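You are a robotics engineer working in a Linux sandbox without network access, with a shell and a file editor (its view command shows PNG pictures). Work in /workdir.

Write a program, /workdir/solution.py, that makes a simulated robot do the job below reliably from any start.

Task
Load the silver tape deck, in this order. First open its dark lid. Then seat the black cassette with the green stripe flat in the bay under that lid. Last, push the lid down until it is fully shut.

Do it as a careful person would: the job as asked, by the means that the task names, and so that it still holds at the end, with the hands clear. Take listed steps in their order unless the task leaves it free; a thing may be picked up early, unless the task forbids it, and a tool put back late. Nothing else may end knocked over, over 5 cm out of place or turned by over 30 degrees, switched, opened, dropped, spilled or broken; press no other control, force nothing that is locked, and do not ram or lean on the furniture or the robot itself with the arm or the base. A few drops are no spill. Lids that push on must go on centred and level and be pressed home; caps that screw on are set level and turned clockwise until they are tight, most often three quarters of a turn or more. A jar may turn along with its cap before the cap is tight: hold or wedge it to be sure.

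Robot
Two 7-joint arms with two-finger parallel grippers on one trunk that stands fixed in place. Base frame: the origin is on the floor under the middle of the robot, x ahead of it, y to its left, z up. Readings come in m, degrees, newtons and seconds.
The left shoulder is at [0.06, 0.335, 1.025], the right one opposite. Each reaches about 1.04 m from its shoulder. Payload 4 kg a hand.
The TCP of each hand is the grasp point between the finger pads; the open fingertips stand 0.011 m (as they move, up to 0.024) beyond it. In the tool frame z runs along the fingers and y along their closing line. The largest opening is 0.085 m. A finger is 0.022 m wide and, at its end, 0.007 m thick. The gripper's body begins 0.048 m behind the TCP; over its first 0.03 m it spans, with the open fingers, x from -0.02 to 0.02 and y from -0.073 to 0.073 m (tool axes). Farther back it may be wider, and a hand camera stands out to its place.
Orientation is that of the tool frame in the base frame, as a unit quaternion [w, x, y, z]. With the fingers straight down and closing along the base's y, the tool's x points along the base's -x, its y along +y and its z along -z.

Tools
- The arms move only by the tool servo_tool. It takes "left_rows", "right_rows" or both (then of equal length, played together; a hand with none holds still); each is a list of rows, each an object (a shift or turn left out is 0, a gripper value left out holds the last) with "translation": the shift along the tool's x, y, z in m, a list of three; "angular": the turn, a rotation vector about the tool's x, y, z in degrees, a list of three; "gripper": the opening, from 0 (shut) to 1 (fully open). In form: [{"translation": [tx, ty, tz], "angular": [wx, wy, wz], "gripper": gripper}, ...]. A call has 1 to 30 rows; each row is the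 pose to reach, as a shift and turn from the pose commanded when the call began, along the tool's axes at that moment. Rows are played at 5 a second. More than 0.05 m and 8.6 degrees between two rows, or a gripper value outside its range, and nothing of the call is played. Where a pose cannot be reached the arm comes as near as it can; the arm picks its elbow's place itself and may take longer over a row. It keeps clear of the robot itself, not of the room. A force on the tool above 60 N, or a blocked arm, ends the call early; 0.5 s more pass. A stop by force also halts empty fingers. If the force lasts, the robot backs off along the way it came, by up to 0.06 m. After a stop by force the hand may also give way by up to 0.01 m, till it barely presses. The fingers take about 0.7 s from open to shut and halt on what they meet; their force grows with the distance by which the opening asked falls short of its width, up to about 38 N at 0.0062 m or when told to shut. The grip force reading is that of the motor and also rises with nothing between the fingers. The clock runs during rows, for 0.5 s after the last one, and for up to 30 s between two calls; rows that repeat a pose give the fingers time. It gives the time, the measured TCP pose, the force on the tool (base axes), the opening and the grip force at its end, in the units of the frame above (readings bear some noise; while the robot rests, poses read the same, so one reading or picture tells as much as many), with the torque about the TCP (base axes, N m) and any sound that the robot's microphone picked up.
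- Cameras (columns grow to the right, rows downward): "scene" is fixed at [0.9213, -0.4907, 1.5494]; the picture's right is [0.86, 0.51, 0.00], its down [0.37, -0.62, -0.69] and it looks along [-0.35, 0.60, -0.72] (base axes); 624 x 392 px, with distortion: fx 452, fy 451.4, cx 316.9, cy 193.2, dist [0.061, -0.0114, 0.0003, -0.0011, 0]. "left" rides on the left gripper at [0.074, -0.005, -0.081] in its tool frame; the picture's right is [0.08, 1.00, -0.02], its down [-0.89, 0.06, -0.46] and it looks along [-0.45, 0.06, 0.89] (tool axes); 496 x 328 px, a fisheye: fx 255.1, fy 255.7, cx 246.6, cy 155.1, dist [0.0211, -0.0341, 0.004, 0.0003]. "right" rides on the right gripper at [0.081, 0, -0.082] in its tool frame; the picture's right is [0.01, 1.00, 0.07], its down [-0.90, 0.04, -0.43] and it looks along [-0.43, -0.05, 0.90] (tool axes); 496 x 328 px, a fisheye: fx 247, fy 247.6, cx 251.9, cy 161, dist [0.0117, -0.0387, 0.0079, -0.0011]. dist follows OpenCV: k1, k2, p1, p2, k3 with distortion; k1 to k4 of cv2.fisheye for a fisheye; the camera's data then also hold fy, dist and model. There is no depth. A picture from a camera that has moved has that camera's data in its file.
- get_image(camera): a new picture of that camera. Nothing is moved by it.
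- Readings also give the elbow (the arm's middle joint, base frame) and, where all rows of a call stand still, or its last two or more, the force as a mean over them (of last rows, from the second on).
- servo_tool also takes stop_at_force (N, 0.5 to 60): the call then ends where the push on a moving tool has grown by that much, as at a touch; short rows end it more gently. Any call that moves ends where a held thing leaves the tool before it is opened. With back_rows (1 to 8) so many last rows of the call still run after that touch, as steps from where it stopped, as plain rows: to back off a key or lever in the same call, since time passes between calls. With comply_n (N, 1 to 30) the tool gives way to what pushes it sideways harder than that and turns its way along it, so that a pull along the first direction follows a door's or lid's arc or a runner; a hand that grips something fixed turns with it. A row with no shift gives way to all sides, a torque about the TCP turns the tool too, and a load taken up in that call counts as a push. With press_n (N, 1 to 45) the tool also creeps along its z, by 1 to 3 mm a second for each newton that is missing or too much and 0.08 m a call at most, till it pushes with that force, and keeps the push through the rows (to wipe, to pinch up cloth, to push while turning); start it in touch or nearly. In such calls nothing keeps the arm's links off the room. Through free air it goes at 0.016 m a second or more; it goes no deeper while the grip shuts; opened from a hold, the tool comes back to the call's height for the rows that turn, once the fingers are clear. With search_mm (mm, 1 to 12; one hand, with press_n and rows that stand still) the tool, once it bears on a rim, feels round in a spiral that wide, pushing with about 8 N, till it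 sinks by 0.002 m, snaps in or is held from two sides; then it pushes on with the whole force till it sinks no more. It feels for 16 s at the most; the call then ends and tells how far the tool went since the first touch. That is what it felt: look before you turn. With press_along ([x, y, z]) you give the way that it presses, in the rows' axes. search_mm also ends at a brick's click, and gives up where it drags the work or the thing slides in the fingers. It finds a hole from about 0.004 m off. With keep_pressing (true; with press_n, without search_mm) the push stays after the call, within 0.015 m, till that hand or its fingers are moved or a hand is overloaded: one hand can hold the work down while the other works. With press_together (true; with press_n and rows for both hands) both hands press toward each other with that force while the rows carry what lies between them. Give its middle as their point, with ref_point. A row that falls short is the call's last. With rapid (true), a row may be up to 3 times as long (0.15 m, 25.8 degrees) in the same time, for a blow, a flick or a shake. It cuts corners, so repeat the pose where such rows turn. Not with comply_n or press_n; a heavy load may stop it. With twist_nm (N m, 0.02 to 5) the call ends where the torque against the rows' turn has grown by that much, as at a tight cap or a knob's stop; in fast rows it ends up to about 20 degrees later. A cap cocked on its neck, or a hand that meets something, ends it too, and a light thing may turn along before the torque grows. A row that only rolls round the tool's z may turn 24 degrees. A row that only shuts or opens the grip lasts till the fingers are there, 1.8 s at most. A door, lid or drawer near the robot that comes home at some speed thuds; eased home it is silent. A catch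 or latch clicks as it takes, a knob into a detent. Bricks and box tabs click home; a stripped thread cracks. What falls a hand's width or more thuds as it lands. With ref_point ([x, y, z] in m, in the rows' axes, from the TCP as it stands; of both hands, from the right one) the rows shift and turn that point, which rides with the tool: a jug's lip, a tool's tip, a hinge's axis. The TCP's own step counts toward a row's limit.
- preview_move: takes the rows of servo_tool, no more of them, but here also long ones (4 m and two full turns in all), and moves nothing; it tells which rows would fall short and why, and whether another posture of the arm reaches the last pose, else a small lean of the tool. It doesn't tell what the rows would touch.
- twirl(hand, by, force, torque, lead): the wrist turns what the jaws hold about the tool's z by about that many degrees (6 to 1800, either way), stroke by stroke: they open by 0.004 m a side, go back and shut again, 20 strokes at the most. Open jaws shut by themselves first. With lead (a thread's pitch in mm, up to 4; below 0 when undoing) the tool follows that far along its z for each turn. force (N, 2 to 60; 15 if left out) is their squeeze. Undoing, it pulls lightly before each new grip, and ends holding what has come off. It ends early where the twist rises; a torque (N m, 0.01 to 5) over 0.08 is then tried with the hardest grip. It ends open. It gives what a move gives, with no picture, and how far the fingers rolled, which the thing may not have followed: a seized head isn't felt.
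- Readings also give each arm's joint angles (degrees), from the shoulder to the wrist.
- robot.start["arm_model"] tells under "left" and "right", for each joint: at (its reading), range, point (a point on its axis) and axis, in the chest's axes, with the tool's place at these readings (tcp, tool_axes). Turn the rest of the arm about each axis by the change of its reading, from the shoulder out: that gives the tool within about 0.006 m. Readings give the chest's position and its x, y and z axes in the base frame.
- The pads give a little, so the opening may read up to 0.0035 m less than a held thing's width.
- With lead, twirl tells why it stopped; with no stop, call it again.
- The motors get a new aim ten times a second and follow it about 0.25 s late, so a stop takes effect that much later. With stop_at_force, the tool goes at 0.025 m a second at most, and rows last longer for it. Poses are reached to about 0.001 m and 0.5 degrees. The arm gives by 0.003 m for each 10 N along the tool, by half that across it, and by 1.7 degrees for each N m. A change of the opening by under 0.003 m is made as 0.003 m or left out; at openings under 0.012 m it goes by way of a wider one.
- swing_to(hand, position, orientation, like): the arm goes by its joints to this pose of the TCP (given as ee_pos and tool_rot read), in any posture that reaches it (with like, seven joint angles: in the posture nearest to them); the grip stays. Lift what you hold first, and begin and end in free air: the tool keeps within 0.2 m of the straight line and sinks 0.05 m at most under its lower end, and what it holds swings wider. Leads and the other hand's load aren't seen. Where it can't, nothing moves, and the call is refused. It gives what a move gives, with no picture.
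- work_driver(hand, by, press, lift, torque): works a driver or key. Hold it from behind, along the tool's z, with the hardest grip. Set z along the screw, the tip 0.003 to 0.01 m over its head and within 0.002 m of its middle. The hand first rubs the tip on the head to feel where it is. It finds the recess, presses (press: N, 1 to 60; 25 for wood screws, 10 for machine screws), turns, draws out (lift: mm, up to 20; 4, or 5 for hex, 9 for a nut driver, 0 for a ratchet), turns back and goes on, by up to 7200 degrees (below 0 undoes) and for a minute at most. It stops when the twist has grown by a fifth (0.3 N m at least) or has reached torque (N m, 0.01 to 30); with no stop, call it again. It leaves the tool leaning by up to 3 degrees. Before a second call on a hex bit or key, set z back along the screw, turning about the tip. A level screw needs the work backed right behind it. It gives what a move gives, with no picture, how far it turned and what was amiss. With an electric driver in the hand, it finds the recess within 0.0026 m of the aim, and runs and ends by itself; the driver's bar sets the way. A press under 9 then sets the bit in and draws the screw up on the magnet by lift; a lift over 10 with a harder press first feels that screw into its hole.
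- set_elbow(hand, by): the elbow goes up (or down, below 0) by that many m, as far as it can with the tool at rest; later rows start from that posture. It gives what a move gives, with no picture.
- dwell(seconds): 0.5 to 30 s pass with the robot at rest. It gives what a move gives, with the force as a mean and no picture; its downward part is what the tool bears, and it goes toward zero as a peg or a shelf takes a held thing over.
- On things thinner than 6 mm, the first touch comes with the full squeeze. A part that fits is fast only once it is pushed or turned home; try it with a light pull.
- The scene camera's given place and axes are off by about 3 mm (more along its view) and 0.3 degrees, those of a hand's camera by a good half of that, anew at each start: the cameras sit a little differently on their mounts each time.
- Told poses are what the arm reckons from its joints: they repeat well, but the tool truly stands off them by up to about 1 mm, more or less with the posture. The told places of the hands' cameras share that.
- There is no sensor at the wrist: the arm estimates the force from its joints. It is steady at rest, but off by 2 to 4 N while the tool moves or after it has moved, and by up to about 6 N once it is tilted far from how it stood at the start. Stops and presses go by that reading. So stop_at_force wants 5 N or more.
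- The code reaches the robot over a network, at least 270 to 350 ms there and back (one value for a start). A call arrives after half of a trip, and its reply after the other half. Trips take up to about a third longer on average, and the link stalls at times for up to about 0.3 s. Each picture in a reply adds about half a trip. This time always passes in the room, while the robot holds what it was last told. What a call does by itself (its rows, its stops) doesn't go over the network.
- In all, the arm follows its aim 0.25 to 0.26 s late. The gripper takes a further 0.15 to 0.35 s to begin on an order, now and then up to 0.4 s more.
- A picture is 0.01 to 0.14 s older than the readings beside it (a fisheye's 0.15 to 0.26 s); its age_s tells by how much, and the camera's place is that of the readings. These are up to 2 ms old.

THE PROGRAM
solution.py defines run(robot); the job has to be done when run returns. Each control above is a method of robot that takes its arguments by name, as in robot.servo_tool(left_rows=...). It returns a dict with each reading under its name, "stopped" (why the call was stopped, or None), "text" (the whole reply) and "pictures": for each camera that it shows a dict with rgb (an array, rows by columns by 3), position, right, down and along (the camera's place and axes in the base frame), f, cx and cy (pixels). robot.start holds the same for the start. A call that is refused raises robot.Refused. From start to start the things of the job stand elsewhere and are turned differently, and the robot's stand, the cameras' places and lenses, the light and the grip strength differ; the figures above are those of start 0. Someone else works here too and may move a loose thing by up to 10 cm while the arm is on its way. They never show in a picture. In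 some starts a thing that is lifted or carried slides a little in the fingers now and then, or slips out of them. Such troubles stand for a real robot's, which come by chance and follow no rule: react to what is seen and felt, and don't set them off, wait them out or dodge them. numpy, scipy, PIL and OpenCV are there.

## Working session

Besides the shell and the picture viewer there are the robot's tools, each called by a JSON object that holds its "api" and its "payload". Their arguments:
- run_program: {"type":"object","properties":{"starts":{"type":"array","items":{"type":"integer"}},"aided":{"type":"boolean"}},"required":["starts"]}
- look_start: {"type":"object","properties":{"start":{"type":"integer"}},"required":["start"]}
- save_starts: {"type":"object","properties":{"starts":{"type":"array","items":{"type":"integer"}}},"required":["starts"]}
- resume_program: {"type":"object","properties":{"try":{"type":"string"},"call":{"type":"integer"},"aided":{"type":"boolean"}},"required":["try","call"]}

Start 0 reads:
t: 0.0
left_ee_pos: [0.421, 0.1848, 1.1145]
left_tool_rot: [0.0, 0.0, 1.0, 0.0]
left_force: [0.0, 0.0, 0.0]
left_torque: [0.0, 0.0, 0.0]
left_width: 0.0851
left_finger_force: 0.0
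left_joint angles: [-1.0, 12.3, -29.2, 81.6, 6.0, 87.6, 152.1]
left_elbow: [0.1469, 0.3379, 1.437]
right_ee_pos: [0.4236, -0.179, 1.1215]
right_tool_rot: [0.0, 0.0, 1.0, 0.0]
right_force: [0.0, 0.0, 0.0]
right_torque: [0.0, 0.0, 0.0]
right_width: 0.0851
right_finger_force: 0.0
right_joint angles: [-12.4, 16.0, -47.6, 79.3, 11.7, 89.8, 145.9]
right_elbow: [0.1671, -0.361, 1.4309]
chest position: [-0.0001, 0.0, 1.0249]
chest axes: [[1.0, 0.0, 0.0], [0.0, 1.0, 0.0], [0.0, 0.0, 1.0]]
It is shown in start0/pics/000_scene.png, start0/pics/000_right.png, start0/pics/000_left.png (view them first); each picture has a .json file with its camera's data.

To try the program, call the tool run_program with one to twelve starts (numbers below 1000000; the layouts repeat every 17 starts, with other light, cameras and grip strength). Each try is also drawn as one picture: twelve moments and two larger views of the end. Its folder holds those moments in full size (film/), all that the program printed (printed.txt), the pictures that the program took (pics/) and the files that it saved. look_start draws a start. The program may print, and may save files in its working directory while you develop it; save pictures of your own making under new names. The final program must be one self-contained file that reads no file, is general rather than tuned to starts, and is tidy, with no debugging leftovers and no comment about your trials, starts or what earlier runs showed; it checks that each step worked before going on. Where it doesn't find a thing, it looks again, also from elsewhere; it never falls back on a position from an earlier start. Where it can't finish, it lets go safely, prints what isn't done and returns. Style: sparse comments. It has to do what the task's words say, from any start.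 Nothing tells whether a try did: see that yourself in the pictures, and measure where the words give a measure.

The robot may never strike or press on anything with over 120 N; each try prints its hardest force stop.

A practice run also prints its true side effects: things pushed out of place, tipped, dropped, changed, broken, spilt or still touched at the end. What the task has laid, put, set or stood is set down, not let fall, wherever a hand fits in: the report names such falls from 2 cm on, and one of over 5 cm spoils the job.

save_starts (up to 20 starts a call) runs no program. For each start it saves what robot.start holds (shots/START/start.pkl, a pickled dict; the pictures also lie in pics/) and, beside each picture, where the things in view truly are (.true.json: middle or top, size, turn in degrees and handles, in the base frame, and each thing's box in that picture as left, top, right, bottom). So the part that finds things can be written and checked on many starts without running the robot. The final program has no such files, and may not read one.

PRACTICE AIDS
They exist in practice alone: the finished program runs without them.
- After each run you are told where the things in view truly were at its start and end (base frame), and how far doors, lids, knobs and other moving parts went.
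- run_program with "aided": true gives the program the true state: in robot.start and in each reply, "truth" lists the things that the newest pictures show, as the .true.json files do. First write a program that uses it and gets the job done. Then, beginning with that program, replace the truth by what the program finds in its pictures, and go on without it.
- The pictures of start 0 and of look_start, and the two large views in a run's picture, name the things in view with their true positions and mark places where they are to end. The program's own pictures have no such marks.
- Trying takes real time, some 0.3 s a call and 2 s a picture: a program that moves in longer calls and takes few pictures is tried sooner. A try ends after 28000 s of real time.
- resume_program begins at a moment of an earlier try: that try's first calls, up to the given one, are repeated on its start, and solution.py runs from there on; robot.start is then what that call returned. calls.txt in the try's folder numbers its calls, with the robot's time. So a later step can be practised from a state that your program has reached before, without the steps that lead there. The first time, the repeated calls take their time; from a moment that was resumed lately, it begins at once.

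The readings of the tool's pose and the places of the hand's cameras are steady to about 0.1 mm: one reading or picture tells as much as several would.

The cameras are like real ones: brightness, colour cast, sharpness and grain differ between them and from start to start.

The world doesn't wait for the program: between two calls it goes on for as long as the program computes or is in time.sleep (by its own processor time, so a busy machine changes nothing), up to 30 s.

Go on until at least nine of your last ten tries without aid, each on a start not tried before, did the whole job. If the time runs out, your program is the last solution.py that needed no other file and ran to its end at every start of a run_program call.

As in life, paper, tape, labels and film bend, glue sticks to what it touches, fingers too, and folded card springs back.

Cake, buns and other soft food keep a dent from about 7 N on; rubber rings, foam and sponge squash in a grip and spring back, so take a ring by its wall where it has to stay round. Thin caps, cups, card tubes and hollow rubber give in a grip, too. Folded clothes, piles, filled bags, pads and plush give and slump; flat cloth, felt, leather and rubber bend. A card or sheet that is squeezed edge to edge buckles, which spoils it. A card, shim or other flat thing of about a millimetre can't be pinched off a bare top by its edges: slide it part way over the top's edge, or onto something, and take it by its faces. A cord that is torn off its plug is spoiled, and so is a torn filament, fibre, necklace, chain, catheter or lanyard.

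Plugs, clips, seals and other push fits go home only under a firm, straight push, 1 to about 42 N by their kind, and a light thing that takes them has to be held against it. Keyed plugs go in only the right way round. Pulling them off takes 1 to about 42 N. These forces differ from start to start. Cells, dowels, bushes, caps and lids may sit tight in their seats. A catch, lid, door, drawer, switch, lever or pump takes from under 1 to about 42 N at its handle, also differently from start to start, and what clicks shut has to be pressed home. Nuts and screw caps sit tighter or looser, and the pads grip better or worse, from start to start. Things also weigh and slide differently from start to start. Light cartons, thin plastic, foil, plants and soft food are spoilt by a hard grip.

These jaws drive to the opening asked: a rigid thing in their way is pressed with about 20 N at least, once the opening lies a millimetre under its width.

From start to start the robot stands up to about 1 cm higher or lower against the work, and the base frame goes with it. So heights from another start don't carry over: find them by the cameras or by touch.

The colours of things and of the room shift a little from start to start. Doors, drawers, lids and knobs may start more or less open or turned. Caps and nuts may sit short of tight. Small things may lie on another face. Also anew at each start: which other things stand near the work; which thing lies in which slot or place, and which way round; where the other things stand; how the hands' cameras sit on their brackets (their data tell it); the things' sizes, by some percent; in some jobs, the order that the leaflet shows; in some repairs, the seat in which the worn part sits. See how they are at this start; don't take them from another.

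```bash
cd /workdir && ls -laR . | head -50 && cat start0/pics/*.json; nproc; python3 -V; pip list 2>/dev/null
```

```text
.:
total 16
drwxr-xr-x  4 agent agent 4096 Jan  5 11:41 .
drwxr-xr-x 22 root  root  4096 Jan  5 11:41 ..
drwxr-xr-x  2 agent agent 4096 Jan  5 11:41 pics
drwxr-xr-x  3 agent agent 4096 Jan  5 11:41 start0

./pics:
total 8
drwxr-xr-x 2 agent agent 4096 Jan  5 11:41 .
drwxr-xr-x 4 agent agent 4096 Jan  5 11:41 ..

./start0:
total 12
drwxr-xr-x 3 agent agent 4096 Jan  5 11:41 .
drwxr-xr-x 4 agent agent 4096 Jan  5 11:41 ..
drwxr-xr-x 2 agent agent 4096 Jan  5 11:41 pics

./start0/pics:
total 884
drwxr-xr-x 2 agent agent   4096 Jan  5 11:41 .
drwxr-xr-x 3 agent agent   4096 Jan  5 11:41 ..
-rw-r--r-- 1 agent agent    271 Jan  1  1970 000_left.json
-rw-r--r-- 1 agent agent 243035 Jan  1  1970 000_left.png
-rw-r--r-- 1 agent agent    273 Jan  1  1970 000_right.json
-rw-r--r-- 1 agent agent 254356 Jan  1  1970 000_right.png
-rw-r--r-- 1 agent agent    274 Jan  1  1970 000_scene.json
-rw-r--r-- 1 agent agent 377329 Jan  1  1970 000_scene.png
{"position": [0.3466, 0.1797, 1.1956], "right": [-0.0764, 0.9968, 0.024], "down": [0.8874, 0.057, 0.4575], "along": [0.4547, 0.0562, -0.8889], "f": 255.1, "cx": 246.6, "cy": 155.1, "fy": 255.7, "dist": [0.0211, -0.0341, 0.004, 0.0003], "model": "fisheye", "age_s": 0.205}{"position": [0.342, -0.1791, 1.2029], "right": [-0.011, 0.9978, -0.0652], "down": [0.902, 0.038, 0.4301], "along": [0.4316, -0.054, -0.9004], "f": 247.0, "cx": 251.9, "cy": 161.0, "fy": 247.6, "dist": [0.0117, -0.0387, 0.0079, -0.0011], "model": "fisheye", "age_s": 0.192}{"position": [0.9213, -0.4907, 1.5494], "right": [0.8613, 0.508, 0.0], "down": [0.366, -0.6205, -0.6936], "along": [-0.3524, 0.5974, -0.7204], "f": 452.0, "cx": 316.9, "cy": 193.2, "fy":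 451.4, "dist": [0.061, -0.0114, 0.0003, -0.0011, 0], "model": "radial", "age_s": 0.022}2
Python 3.13.15
```

View /workdir/start0/pics/000_scene.png

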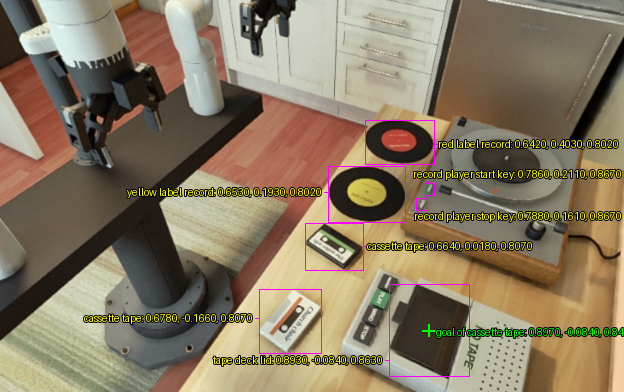

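View /workdir/start0/pics/000_right.png

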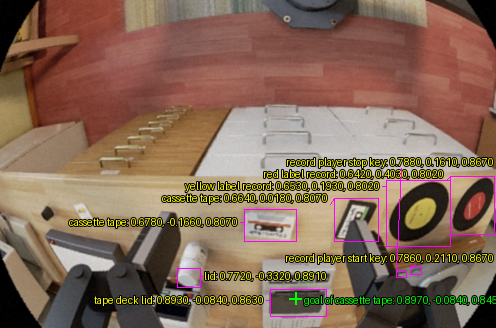

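View /workdir/start0/pics/000_left.png

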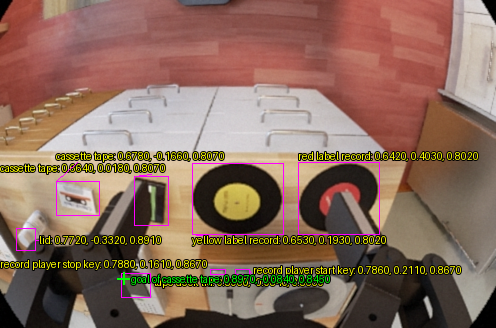

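{"api": "save_starts", "payload": {"starts": [0,1,2,3,4,5,6,7,8,9,10,11,12,13,14,15,16]}}

```text
shots/0: start.pkl, pics/000_scene.true.json, pics/000_right.true.json, pics/000_left.true.json
shots/1: start.pkl, pics/000_scene.true.json, pics/000_right.true.json, pics/000_left.true.json
shots/2: start.pkl, pics/000_scene.true.json, pics/000_right.true.json, pics/000_left.true.json
shots/3: start.pkl, pics/000_scene.true.json, pics/000_right.true.json, pics/000_left.true.json
shots/4: start.pkl, pics/000_scene.true.json, pics/000_right.true.json, pics/000_left.true.json
shots/5: start.pkl, pics/000_scene.true.json, pics/000_right.true.json, pics/000_left.true.json
shots/6: start.pkl, pics/000_scene.true.json, pics/000_right.true.json, pics/000_left.true.json
shots/7: start.pkl, pics/000_scene.true.json, pics/000_right.true.json, pics/000_left.true.json
shots/8: start.pkl, pics/000_scene.true.json, pics/000_right.true.json, pics/000_left.true.json
shots/9: start.pkl, pics/000_scene.true.json, pics/000_right.true.json, pics/000_left.true.json
shots/10: start.pkl, pics/000_scene.true.json, pics/000_right.true.json, pics/000_left.true.json
shots/11: start.pkl, pics/000_scene.true.json, pics/000_right.true.json, pics/000_left.true.json
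shots/12: start.pkl, pics/000_scene.true.json, pics/000_right.true.json, pics/000_left.true.json
shots/13: start.pkl, pics/000_scene.true.json, pics/000_right.true.json, pics/000_left.true.json
shots/14: start.pkl, pics/000_scene.true.json, pics/000_right.true.json, pics/000_left.true.json
shots/15: start.pkl, pics/000_scene.true.json, pics/000_right.true.json, pics/000_left.true.json
shots/16: start.pkl, pics/000_scene.true.json, pics/000_right.true.json, pics/000_left.true.json
```

```bash
cd /workdir && ls shots/0 shots/0/pics && cat shots/0/pics/000_scene.true.json && python3 -c "
import pickle
s=pickle.load(open('shots/0/start.pkl','rb'))
for k,v in s.items():
    if k=='pictures':
        for c,p in v.items(): print(c,{a:(b if a!='rgb' else b.shape) for a,b in p.items()})
    else: print(k,':',v)
"; python3 -c "import cv2,scipy,numpy;print(cv2.__version__,scipy.__version__,numpy.__version__)"; python3 -c "import matplotlib"; free -g
```

```text
shots/0:
pics
start.pkl

shots/0/pics:
000_left.json
000_left.png
000_left.true.json
000_right.json
000_right.png
000_right.true.json
000_scene.json
000_scene.png
000_scene.true.json
{"time_s": 0.0, "things": [{"name": "tape deck lid", "centre": [0.893, -0.084, 0.863], "handles": [[0.846, -0.087, 0.864]], "moves": "turns", "axis": [-0.05, 1.0, 0.0], "pivot": [0.946, -0.081, 0.863], "now": -0.0, "shut_open": [0.0, 100.0], "box": [389, 284, 469, 376]}, {"name": "cassette tape", "centre": [0.664, 0.018, 0.807], "size": [0.1, 0.064, 0.012], "yaw": 171.0, "tilt": 0, "foot_top_z": [0.801, 0.813], "box": [305, 223, 363, 270]}, {"name": "tape deck bay", "top": [0.897, -0.084, 0.845], "size": [0.104, 0.068], "yaw": -87.0}, {"name": "yellow label record", "centre": [0.653, 0.193, 0.802], "size": [0.175, 0.175, 0.002], "yaw": 0.0, "tilt":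 0, "foot_top_z": [0.801, 0.803], "box": [328, 166, 405, 222]}, {"name": "cassette tape", "centre": [0.678, -0.166, 0.807], "size": [0.1, 0.064, 0.012], "yaw": -95.0, "tilt": 0, "foot_top_z": [0.801, 0.813], "box": [259, 289, 321, 353]}, {"name": "red label record", "centre": [0.642, 0.403, 0.802], "size": [0.175, 0.175, 0.002], "yaw": 32.0, "tilt": 0, "foot_top_z": [0.801, 0.803], "box": [365, 120, 434, 164]}, {"name": "record player start key", "centre": [0.786, 0.211, 0.867], "handles": [[0.786, 0.211, 0.869]], "moves": "slides", "axis": [0.0, 0.0, -1.0], "now": -0.0, "shut_open": [0.0, 0.002], "box": [425, 183, 434, 195]}, {"name": "lid", "centre": [0.772, -0.332, 0.891], "size": [0.044, 0.044, 0.018], "yaw": 92.0, "tilt": 0, "foot_top_z": [0.882, 0.9]}, {"name": "record player stop key", "centre": [0.788, 0.161, 0.867], "handles": [[0.788, 0.161, 0.869]], "moves": "slides", "axis": [0.0, 0.0, -1.0], "now": -0.0, "shut_open": [0.0, 0.002], "box": [416, 198, 427, 210]}]}stopped : None
text : t: 0.0
left_ee_pos: [0.421, 0.1848, 1.1145]
left_tool_rot: [0.0, 0.0, 1.0, 0.0]
left_force: [0.0, 0.0, 0.0]
left_torque: [0.0, 0.0, 0.0]
left_width: 0.0851
left_finger_force: 0.0
left_joint angles: [-1.0, 12.3, -29.2, 81.6, 6.0, 87.6, 152.1]
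left_elbow: [0.1469, 0.3379, 1.437]
right_ee_pos: [0.4236, -0.179, 1.1215]
right_tool_rot: [0.0, 0.0, 1.0, 0.0]
right_force: [0.0, 0.0, 0.0]
right_torque: [0.0, 0.0, 0.0]
right_width: 0.0851
right_finger_force: 0.0
right_joint angles: [-12.4, 16.0, -47.6, 79.3, 11.7, 89.8, 145.9]
right_elbow: [0.1671, -0.361, 1.4309]
chest position: [-0.0001, 0.0, 1.0249]
chest axes: [[1.0, 0.0, 0.0], [0.0, 1.0, 0.0], [0.0, 0.0, 1.0]]
t : 0.0
left_ee_pos : [0.421, 0.1848, 1.1145]
left_tool_rot : [0.0, 0.0, 1.0, 0.0]
left_force : [0.0, 0.0, 0.0]
left_torque : [0.0, 0.0, 0.0]
left_width : 0.0851
left_finger_force : 0.0
left_joint angles : [-1.0, 12.3, -29.2, 81.6, 6.0, 87.6, 152.1]
left_elbow : [0.1469, 0.3379, 1.437]
right_ee_pos : [0.4236, -0.179, 1.1215]
right_tool_rot : [0.0, 0.0, 1.0, 0.0]
right_force : [0.0, 0.0, 0.0]
right_torque : [0.0, 0.0, 0.0]
right_width : 0.0851
right_finger_force : 0.0
right_joint angles : [-12.4, 16.0, -47.6, 79.3, 11.7, 89.8, 145.9]
right_elbow : [0.1671, -0.361, 1.4309]
chest position : [-0.0001, 0.0, 1.0249]
chest axes : [[1.0, 0.0, 0.0], [0.0, 1.0, 0.0], [0.0, 0.0, 1.0]]
scene {'position': array([ 0.9213, -0.4907,  1.5494]), 'right': array([0.8613, 0.508 , 0.    ]), 'down': array([ 0.366 , -0.6205, -0.6936]), 'along': array([-0.3524,  0.5974, -0.7204]), 'f': 452.0, 'cx': 316.9, 'cy': 193.2, 'fy': 451.4, 'dist': array([ 0.061 , -0.0114,  0.0003, -0.0011,  0.    ]), 'model': 'radial', 'age_s': 0.022, 'rgb': (392, 624, 3)}
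right {'position': array([ 0.342 , -0.1791,  1.2029]), 'right': array([-0.011 ,  0.9978, -0.0652]), 'down': array([0.902 , 0.038 , 0.4301]), 'along': array([ 0.4316, -0.054 , -0.9004]), 'f': 247.0, 'cx': 251.9, 'cy': 161.0, 'fy': 247.6, 'dist': array([ 0.0117, -0.0387,  0.0079, -0.0011]), 'model': 'fisheye', 'age_s': 0.192, 'rgb': (328, 496, 3)}
left {'position': array([0.3466, 0.1797, 1.1956]), 'right': array([-0.0764,  0.9968,  0.024 ]), 'down': array([0.8874, 0.057 , 0.4575]), 'along': array([ 0.4547,  0.0562, -0.8889]), 'f': 255.1, 'cx': 246.6, 'cy': 155.1, 'fy': 255.7, 'dist': array([ 0.0211, -0.0341,  0.004 ,  0.0003]), 'model': 'fisheye', 'age_s': 0.205, 'rgb': (328, 496, 3)}
arm_model : {'left': {'at': [-0.99, 12.33, -29.23, 81.64, 6.0, 87.61, 152.08], 'range': [[-175.0, 175.0], [-126.0, 126.0], [-175.0, 175.0], [2.0, 145.0], [-175.0, 175.0], [-117.0, 117.0], [-175.0, 175.0]], 'point': [[0.06, 0.33, -0.1284], [0.0599, 0.3354, 0.0], [0.1047, 0.3425, 0.2055], [0.1467, 0.3377, 0.4117], [0.3277, 0.2346, 0.4036], [0.4212, 0.1848, 0.3991], [0.421, 0.1847, 0.2316]], 'axis': [[0.0, 0.0, -1.0], [-0.0174, 0.9998, 0.0], [0.2135, 0.0037, 0.9769], [0.4618, 0.8808, -0.1043], [0.8828, -0.4679, -0.0423], [0.4683, 0.8836, 0.0001], [-0.0004, 0.0003, -1.0]], 'slides': [False, False, False, False, False, False, False], 'tcp': [0.421, 0.1848, 0.0896], 'tool_axes': [[-1.0, 0.0001, 0.0004], [0.0001, 1.0, 0.0003], [-0.0004, 0.0003, -1.0]]}, 'right': {'at': [-12.39, 15.97, -47.61, 79.25, 11.71, 89.79, 145.86], 'range': [[-175.0, 175.0], [-126.0, 126.0], [-175.0, 175.0], [2.0, 145.0], [-175.0, 175.0], [-117.0, 117.0], [-175.0, 175.0]], 'point': [[0.06, -0.33, -0.1284], [0.0588, -0.3353, 0.0], [0.114, -0.3539, 0.2023], [0.167, -0.3611, 0.4058], [0.3361, -0.239, 0.4065], [0.4236, -0.1794, 0.4062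], [0.4236, -0.1792, 0.2388]], 'axis': [[0.0, 0.0, 1.0], [0.2146, 0.9767, 0.0], [-0.2687, 0.059, -0.9614], [-0.5489, 0.8108, 0.2032], [-0.8277, -0.5611, 0.0029], [-0.5611, 0.8278, 0.0002], [-0.0006, -0.0006, 1.0]], 'slides': [False, False, False, False, False, False, False], 'tcp': [0.4237, -0.1791, 0.0967], 'tool_axes': [[-1.0, 0.0001, -0.0006], [0.0001, 1.0, 0.0006], [0.0006, 0.0006, -1.0]]}}
4.12.0 1.16.1 2.3.5
               total        used        free      shared  buff/cache   available
Mem:               3           0           3           0           0           3
Swap:              0           0           0Traceback (most recent call last):
  File "<string>", line 1, in <module>
    import matplotlib
ModuleNotFoundError: No module named 'matplotlib'
```

```bash
cd /workdir && mkdir -p v && python3 -c "
import pickle,cv2,numpy as np
ims=[]
for i in range(17):
    s=pickle.load(open(f'shots/{i}/start.pkl','rb'))
    im=s['pictures']['scene']['rgb'][:,:,::-1].copy()
    print(i,im.shape,s['pictures']['scene']['position'],s['pictures']['scene']['along'],s['pictures']['scene']['f'], s['left_ee_pos'],s['right_ee_pos'])
    cv2.putText(im,str(i),(10,30),0,1,(0,255,255),2)
    ims.append(im)
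ims.append(ims[0]*0)
for k in range(3):
    cv2.imwrite(f'v/m{k}.png',np.vstack([np.hstack(ims[k*6+j*2:k*6+j*2+2]) for j in range(3)]))
"
```

```text
0 (392, 624, 3) [ 0.9213 -0.4907  1.5494] [-0.3524  0.5974 -0.7204] 452.0 [0.421, 0.1848, 1.1145] [0.4236, -0.179, 1.1215]
1 (392, 624, 3) [0.4779 0.657  1.4868] [ 0.1093 -0.7823 -0.6133] 529.4 [0.3374, 0.1676, 1.1916] [0.4397, -0.1355, 1.0971]
2 (392, 624, 3) [ 0.7162 -0.5217  1.6008] [-0.0886  0.6926 -0.7158] 540.0 [0.3542, 0.126, 1.1932] [0.4343, -0.1502, 1.1]
3 (392, 624, 3) [ 0.5724 -0.6168  1.5309] [ 0.0909  0.7214 -0.6865] 524.2 [0.4407, 0.1312, 1.105] [0.4067, -0.2159, 1.1072]
4 (392, 624, 3) [ 0.7723 -0.726   1.918 ] [-0.1383  0.5765 -0.8053] 540.0 [0.4391, 0.1367, 1.09] [0.3852, -0.251, 1.1359]
5 (392, 624, 3) [ 0.7656 -0.6342  1.4677] [-0.1962  0.7718 -0.6049] 519.0 [0.4365, 0.144, 1.1118] [0.4117, -0.2045, 1.139]
6 (392, 624, 3) [ 0.9194 -0.345   1.5958] [-0.4104  0.4981 -0.7638] 429.9 [0.4059, 0.2158, 1.1423] [0.4305, -0.1618, 1.118]
7 (392, 624, 3) [ 0.7756 -0.7231  1.5449] [-0.1915  0.7115 -0.6761] 519.0 [0.539, 0.0719, 1.1024] [0.368, -0.276, 1.1909]
8 (392, 624, 3) [0.6481 0.6116 1.6131] [-0.0252 -0.7405 -0.6715] 524.2 [0.4175, 0.1933, 1.1538] [0.3281, -0.184, 1.1949]
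9 (392, 624, 3) [0.8942 0.594  1.4371] [-0.3583 -0.7827 -0.5089] 524.2 [0.3595, 0.1102, 1.1919] [0.3303, -0.18, 1.1903]
10 (392, 624, 3) [ 0.7217 -0.6357  1.5203] [-0.1258  0.7218 -0.6806] 519.0 [0.4424, 0.1272, 1.11] [0.4017, -0.2238, 1.1227]
11 (392, 624, 3) [0.3056 0.5504 1.4081] [ 0.3572 -0.7979 -0.4855] 530.0 [0.4334, 0.154, 1.1417] [0.3795, -0.2599, 1.1476]
12 (392, 624, 3) [0.923  0.5623 1.4003] [-0.3848 -0.7703 -0.5085] 534.7 [0.4344, 0.1489, 1.1283] [0.4036, -0.2213, 1.1425]
13 (392, 624, 3) [0.8529 0.5235 1.6506] [-0.2796 -0.6252 -0.7287] 501.5 [0.4072, 0.2136, 1.1419] [0.3454, -0.1499, 1.1752]
14 (392, 624, 3) [0.734  0.7444 1.6254] [-0.16   -0.8    -0.5783] 540.0 [0.4587, 0.0286, 1.1502] [0.4042, -0.3639, 1.1019]
15 (392, 624, 3) [0.738  0.7077 1.3833] [-0.1513 -0.8483 -0.5074] 519.0 [0.4055, 0.2163, 1.0941] [0.4216, -0.1843, 1.1349]
16 (392, 624, 3) [ 0.781  -0.4773  1.6536] [-0.2114  0.5638 -0.7984] 534.7 [0.4216, 0.183, 1.0919] [0.4049, -0.2181, 1.1726]
```

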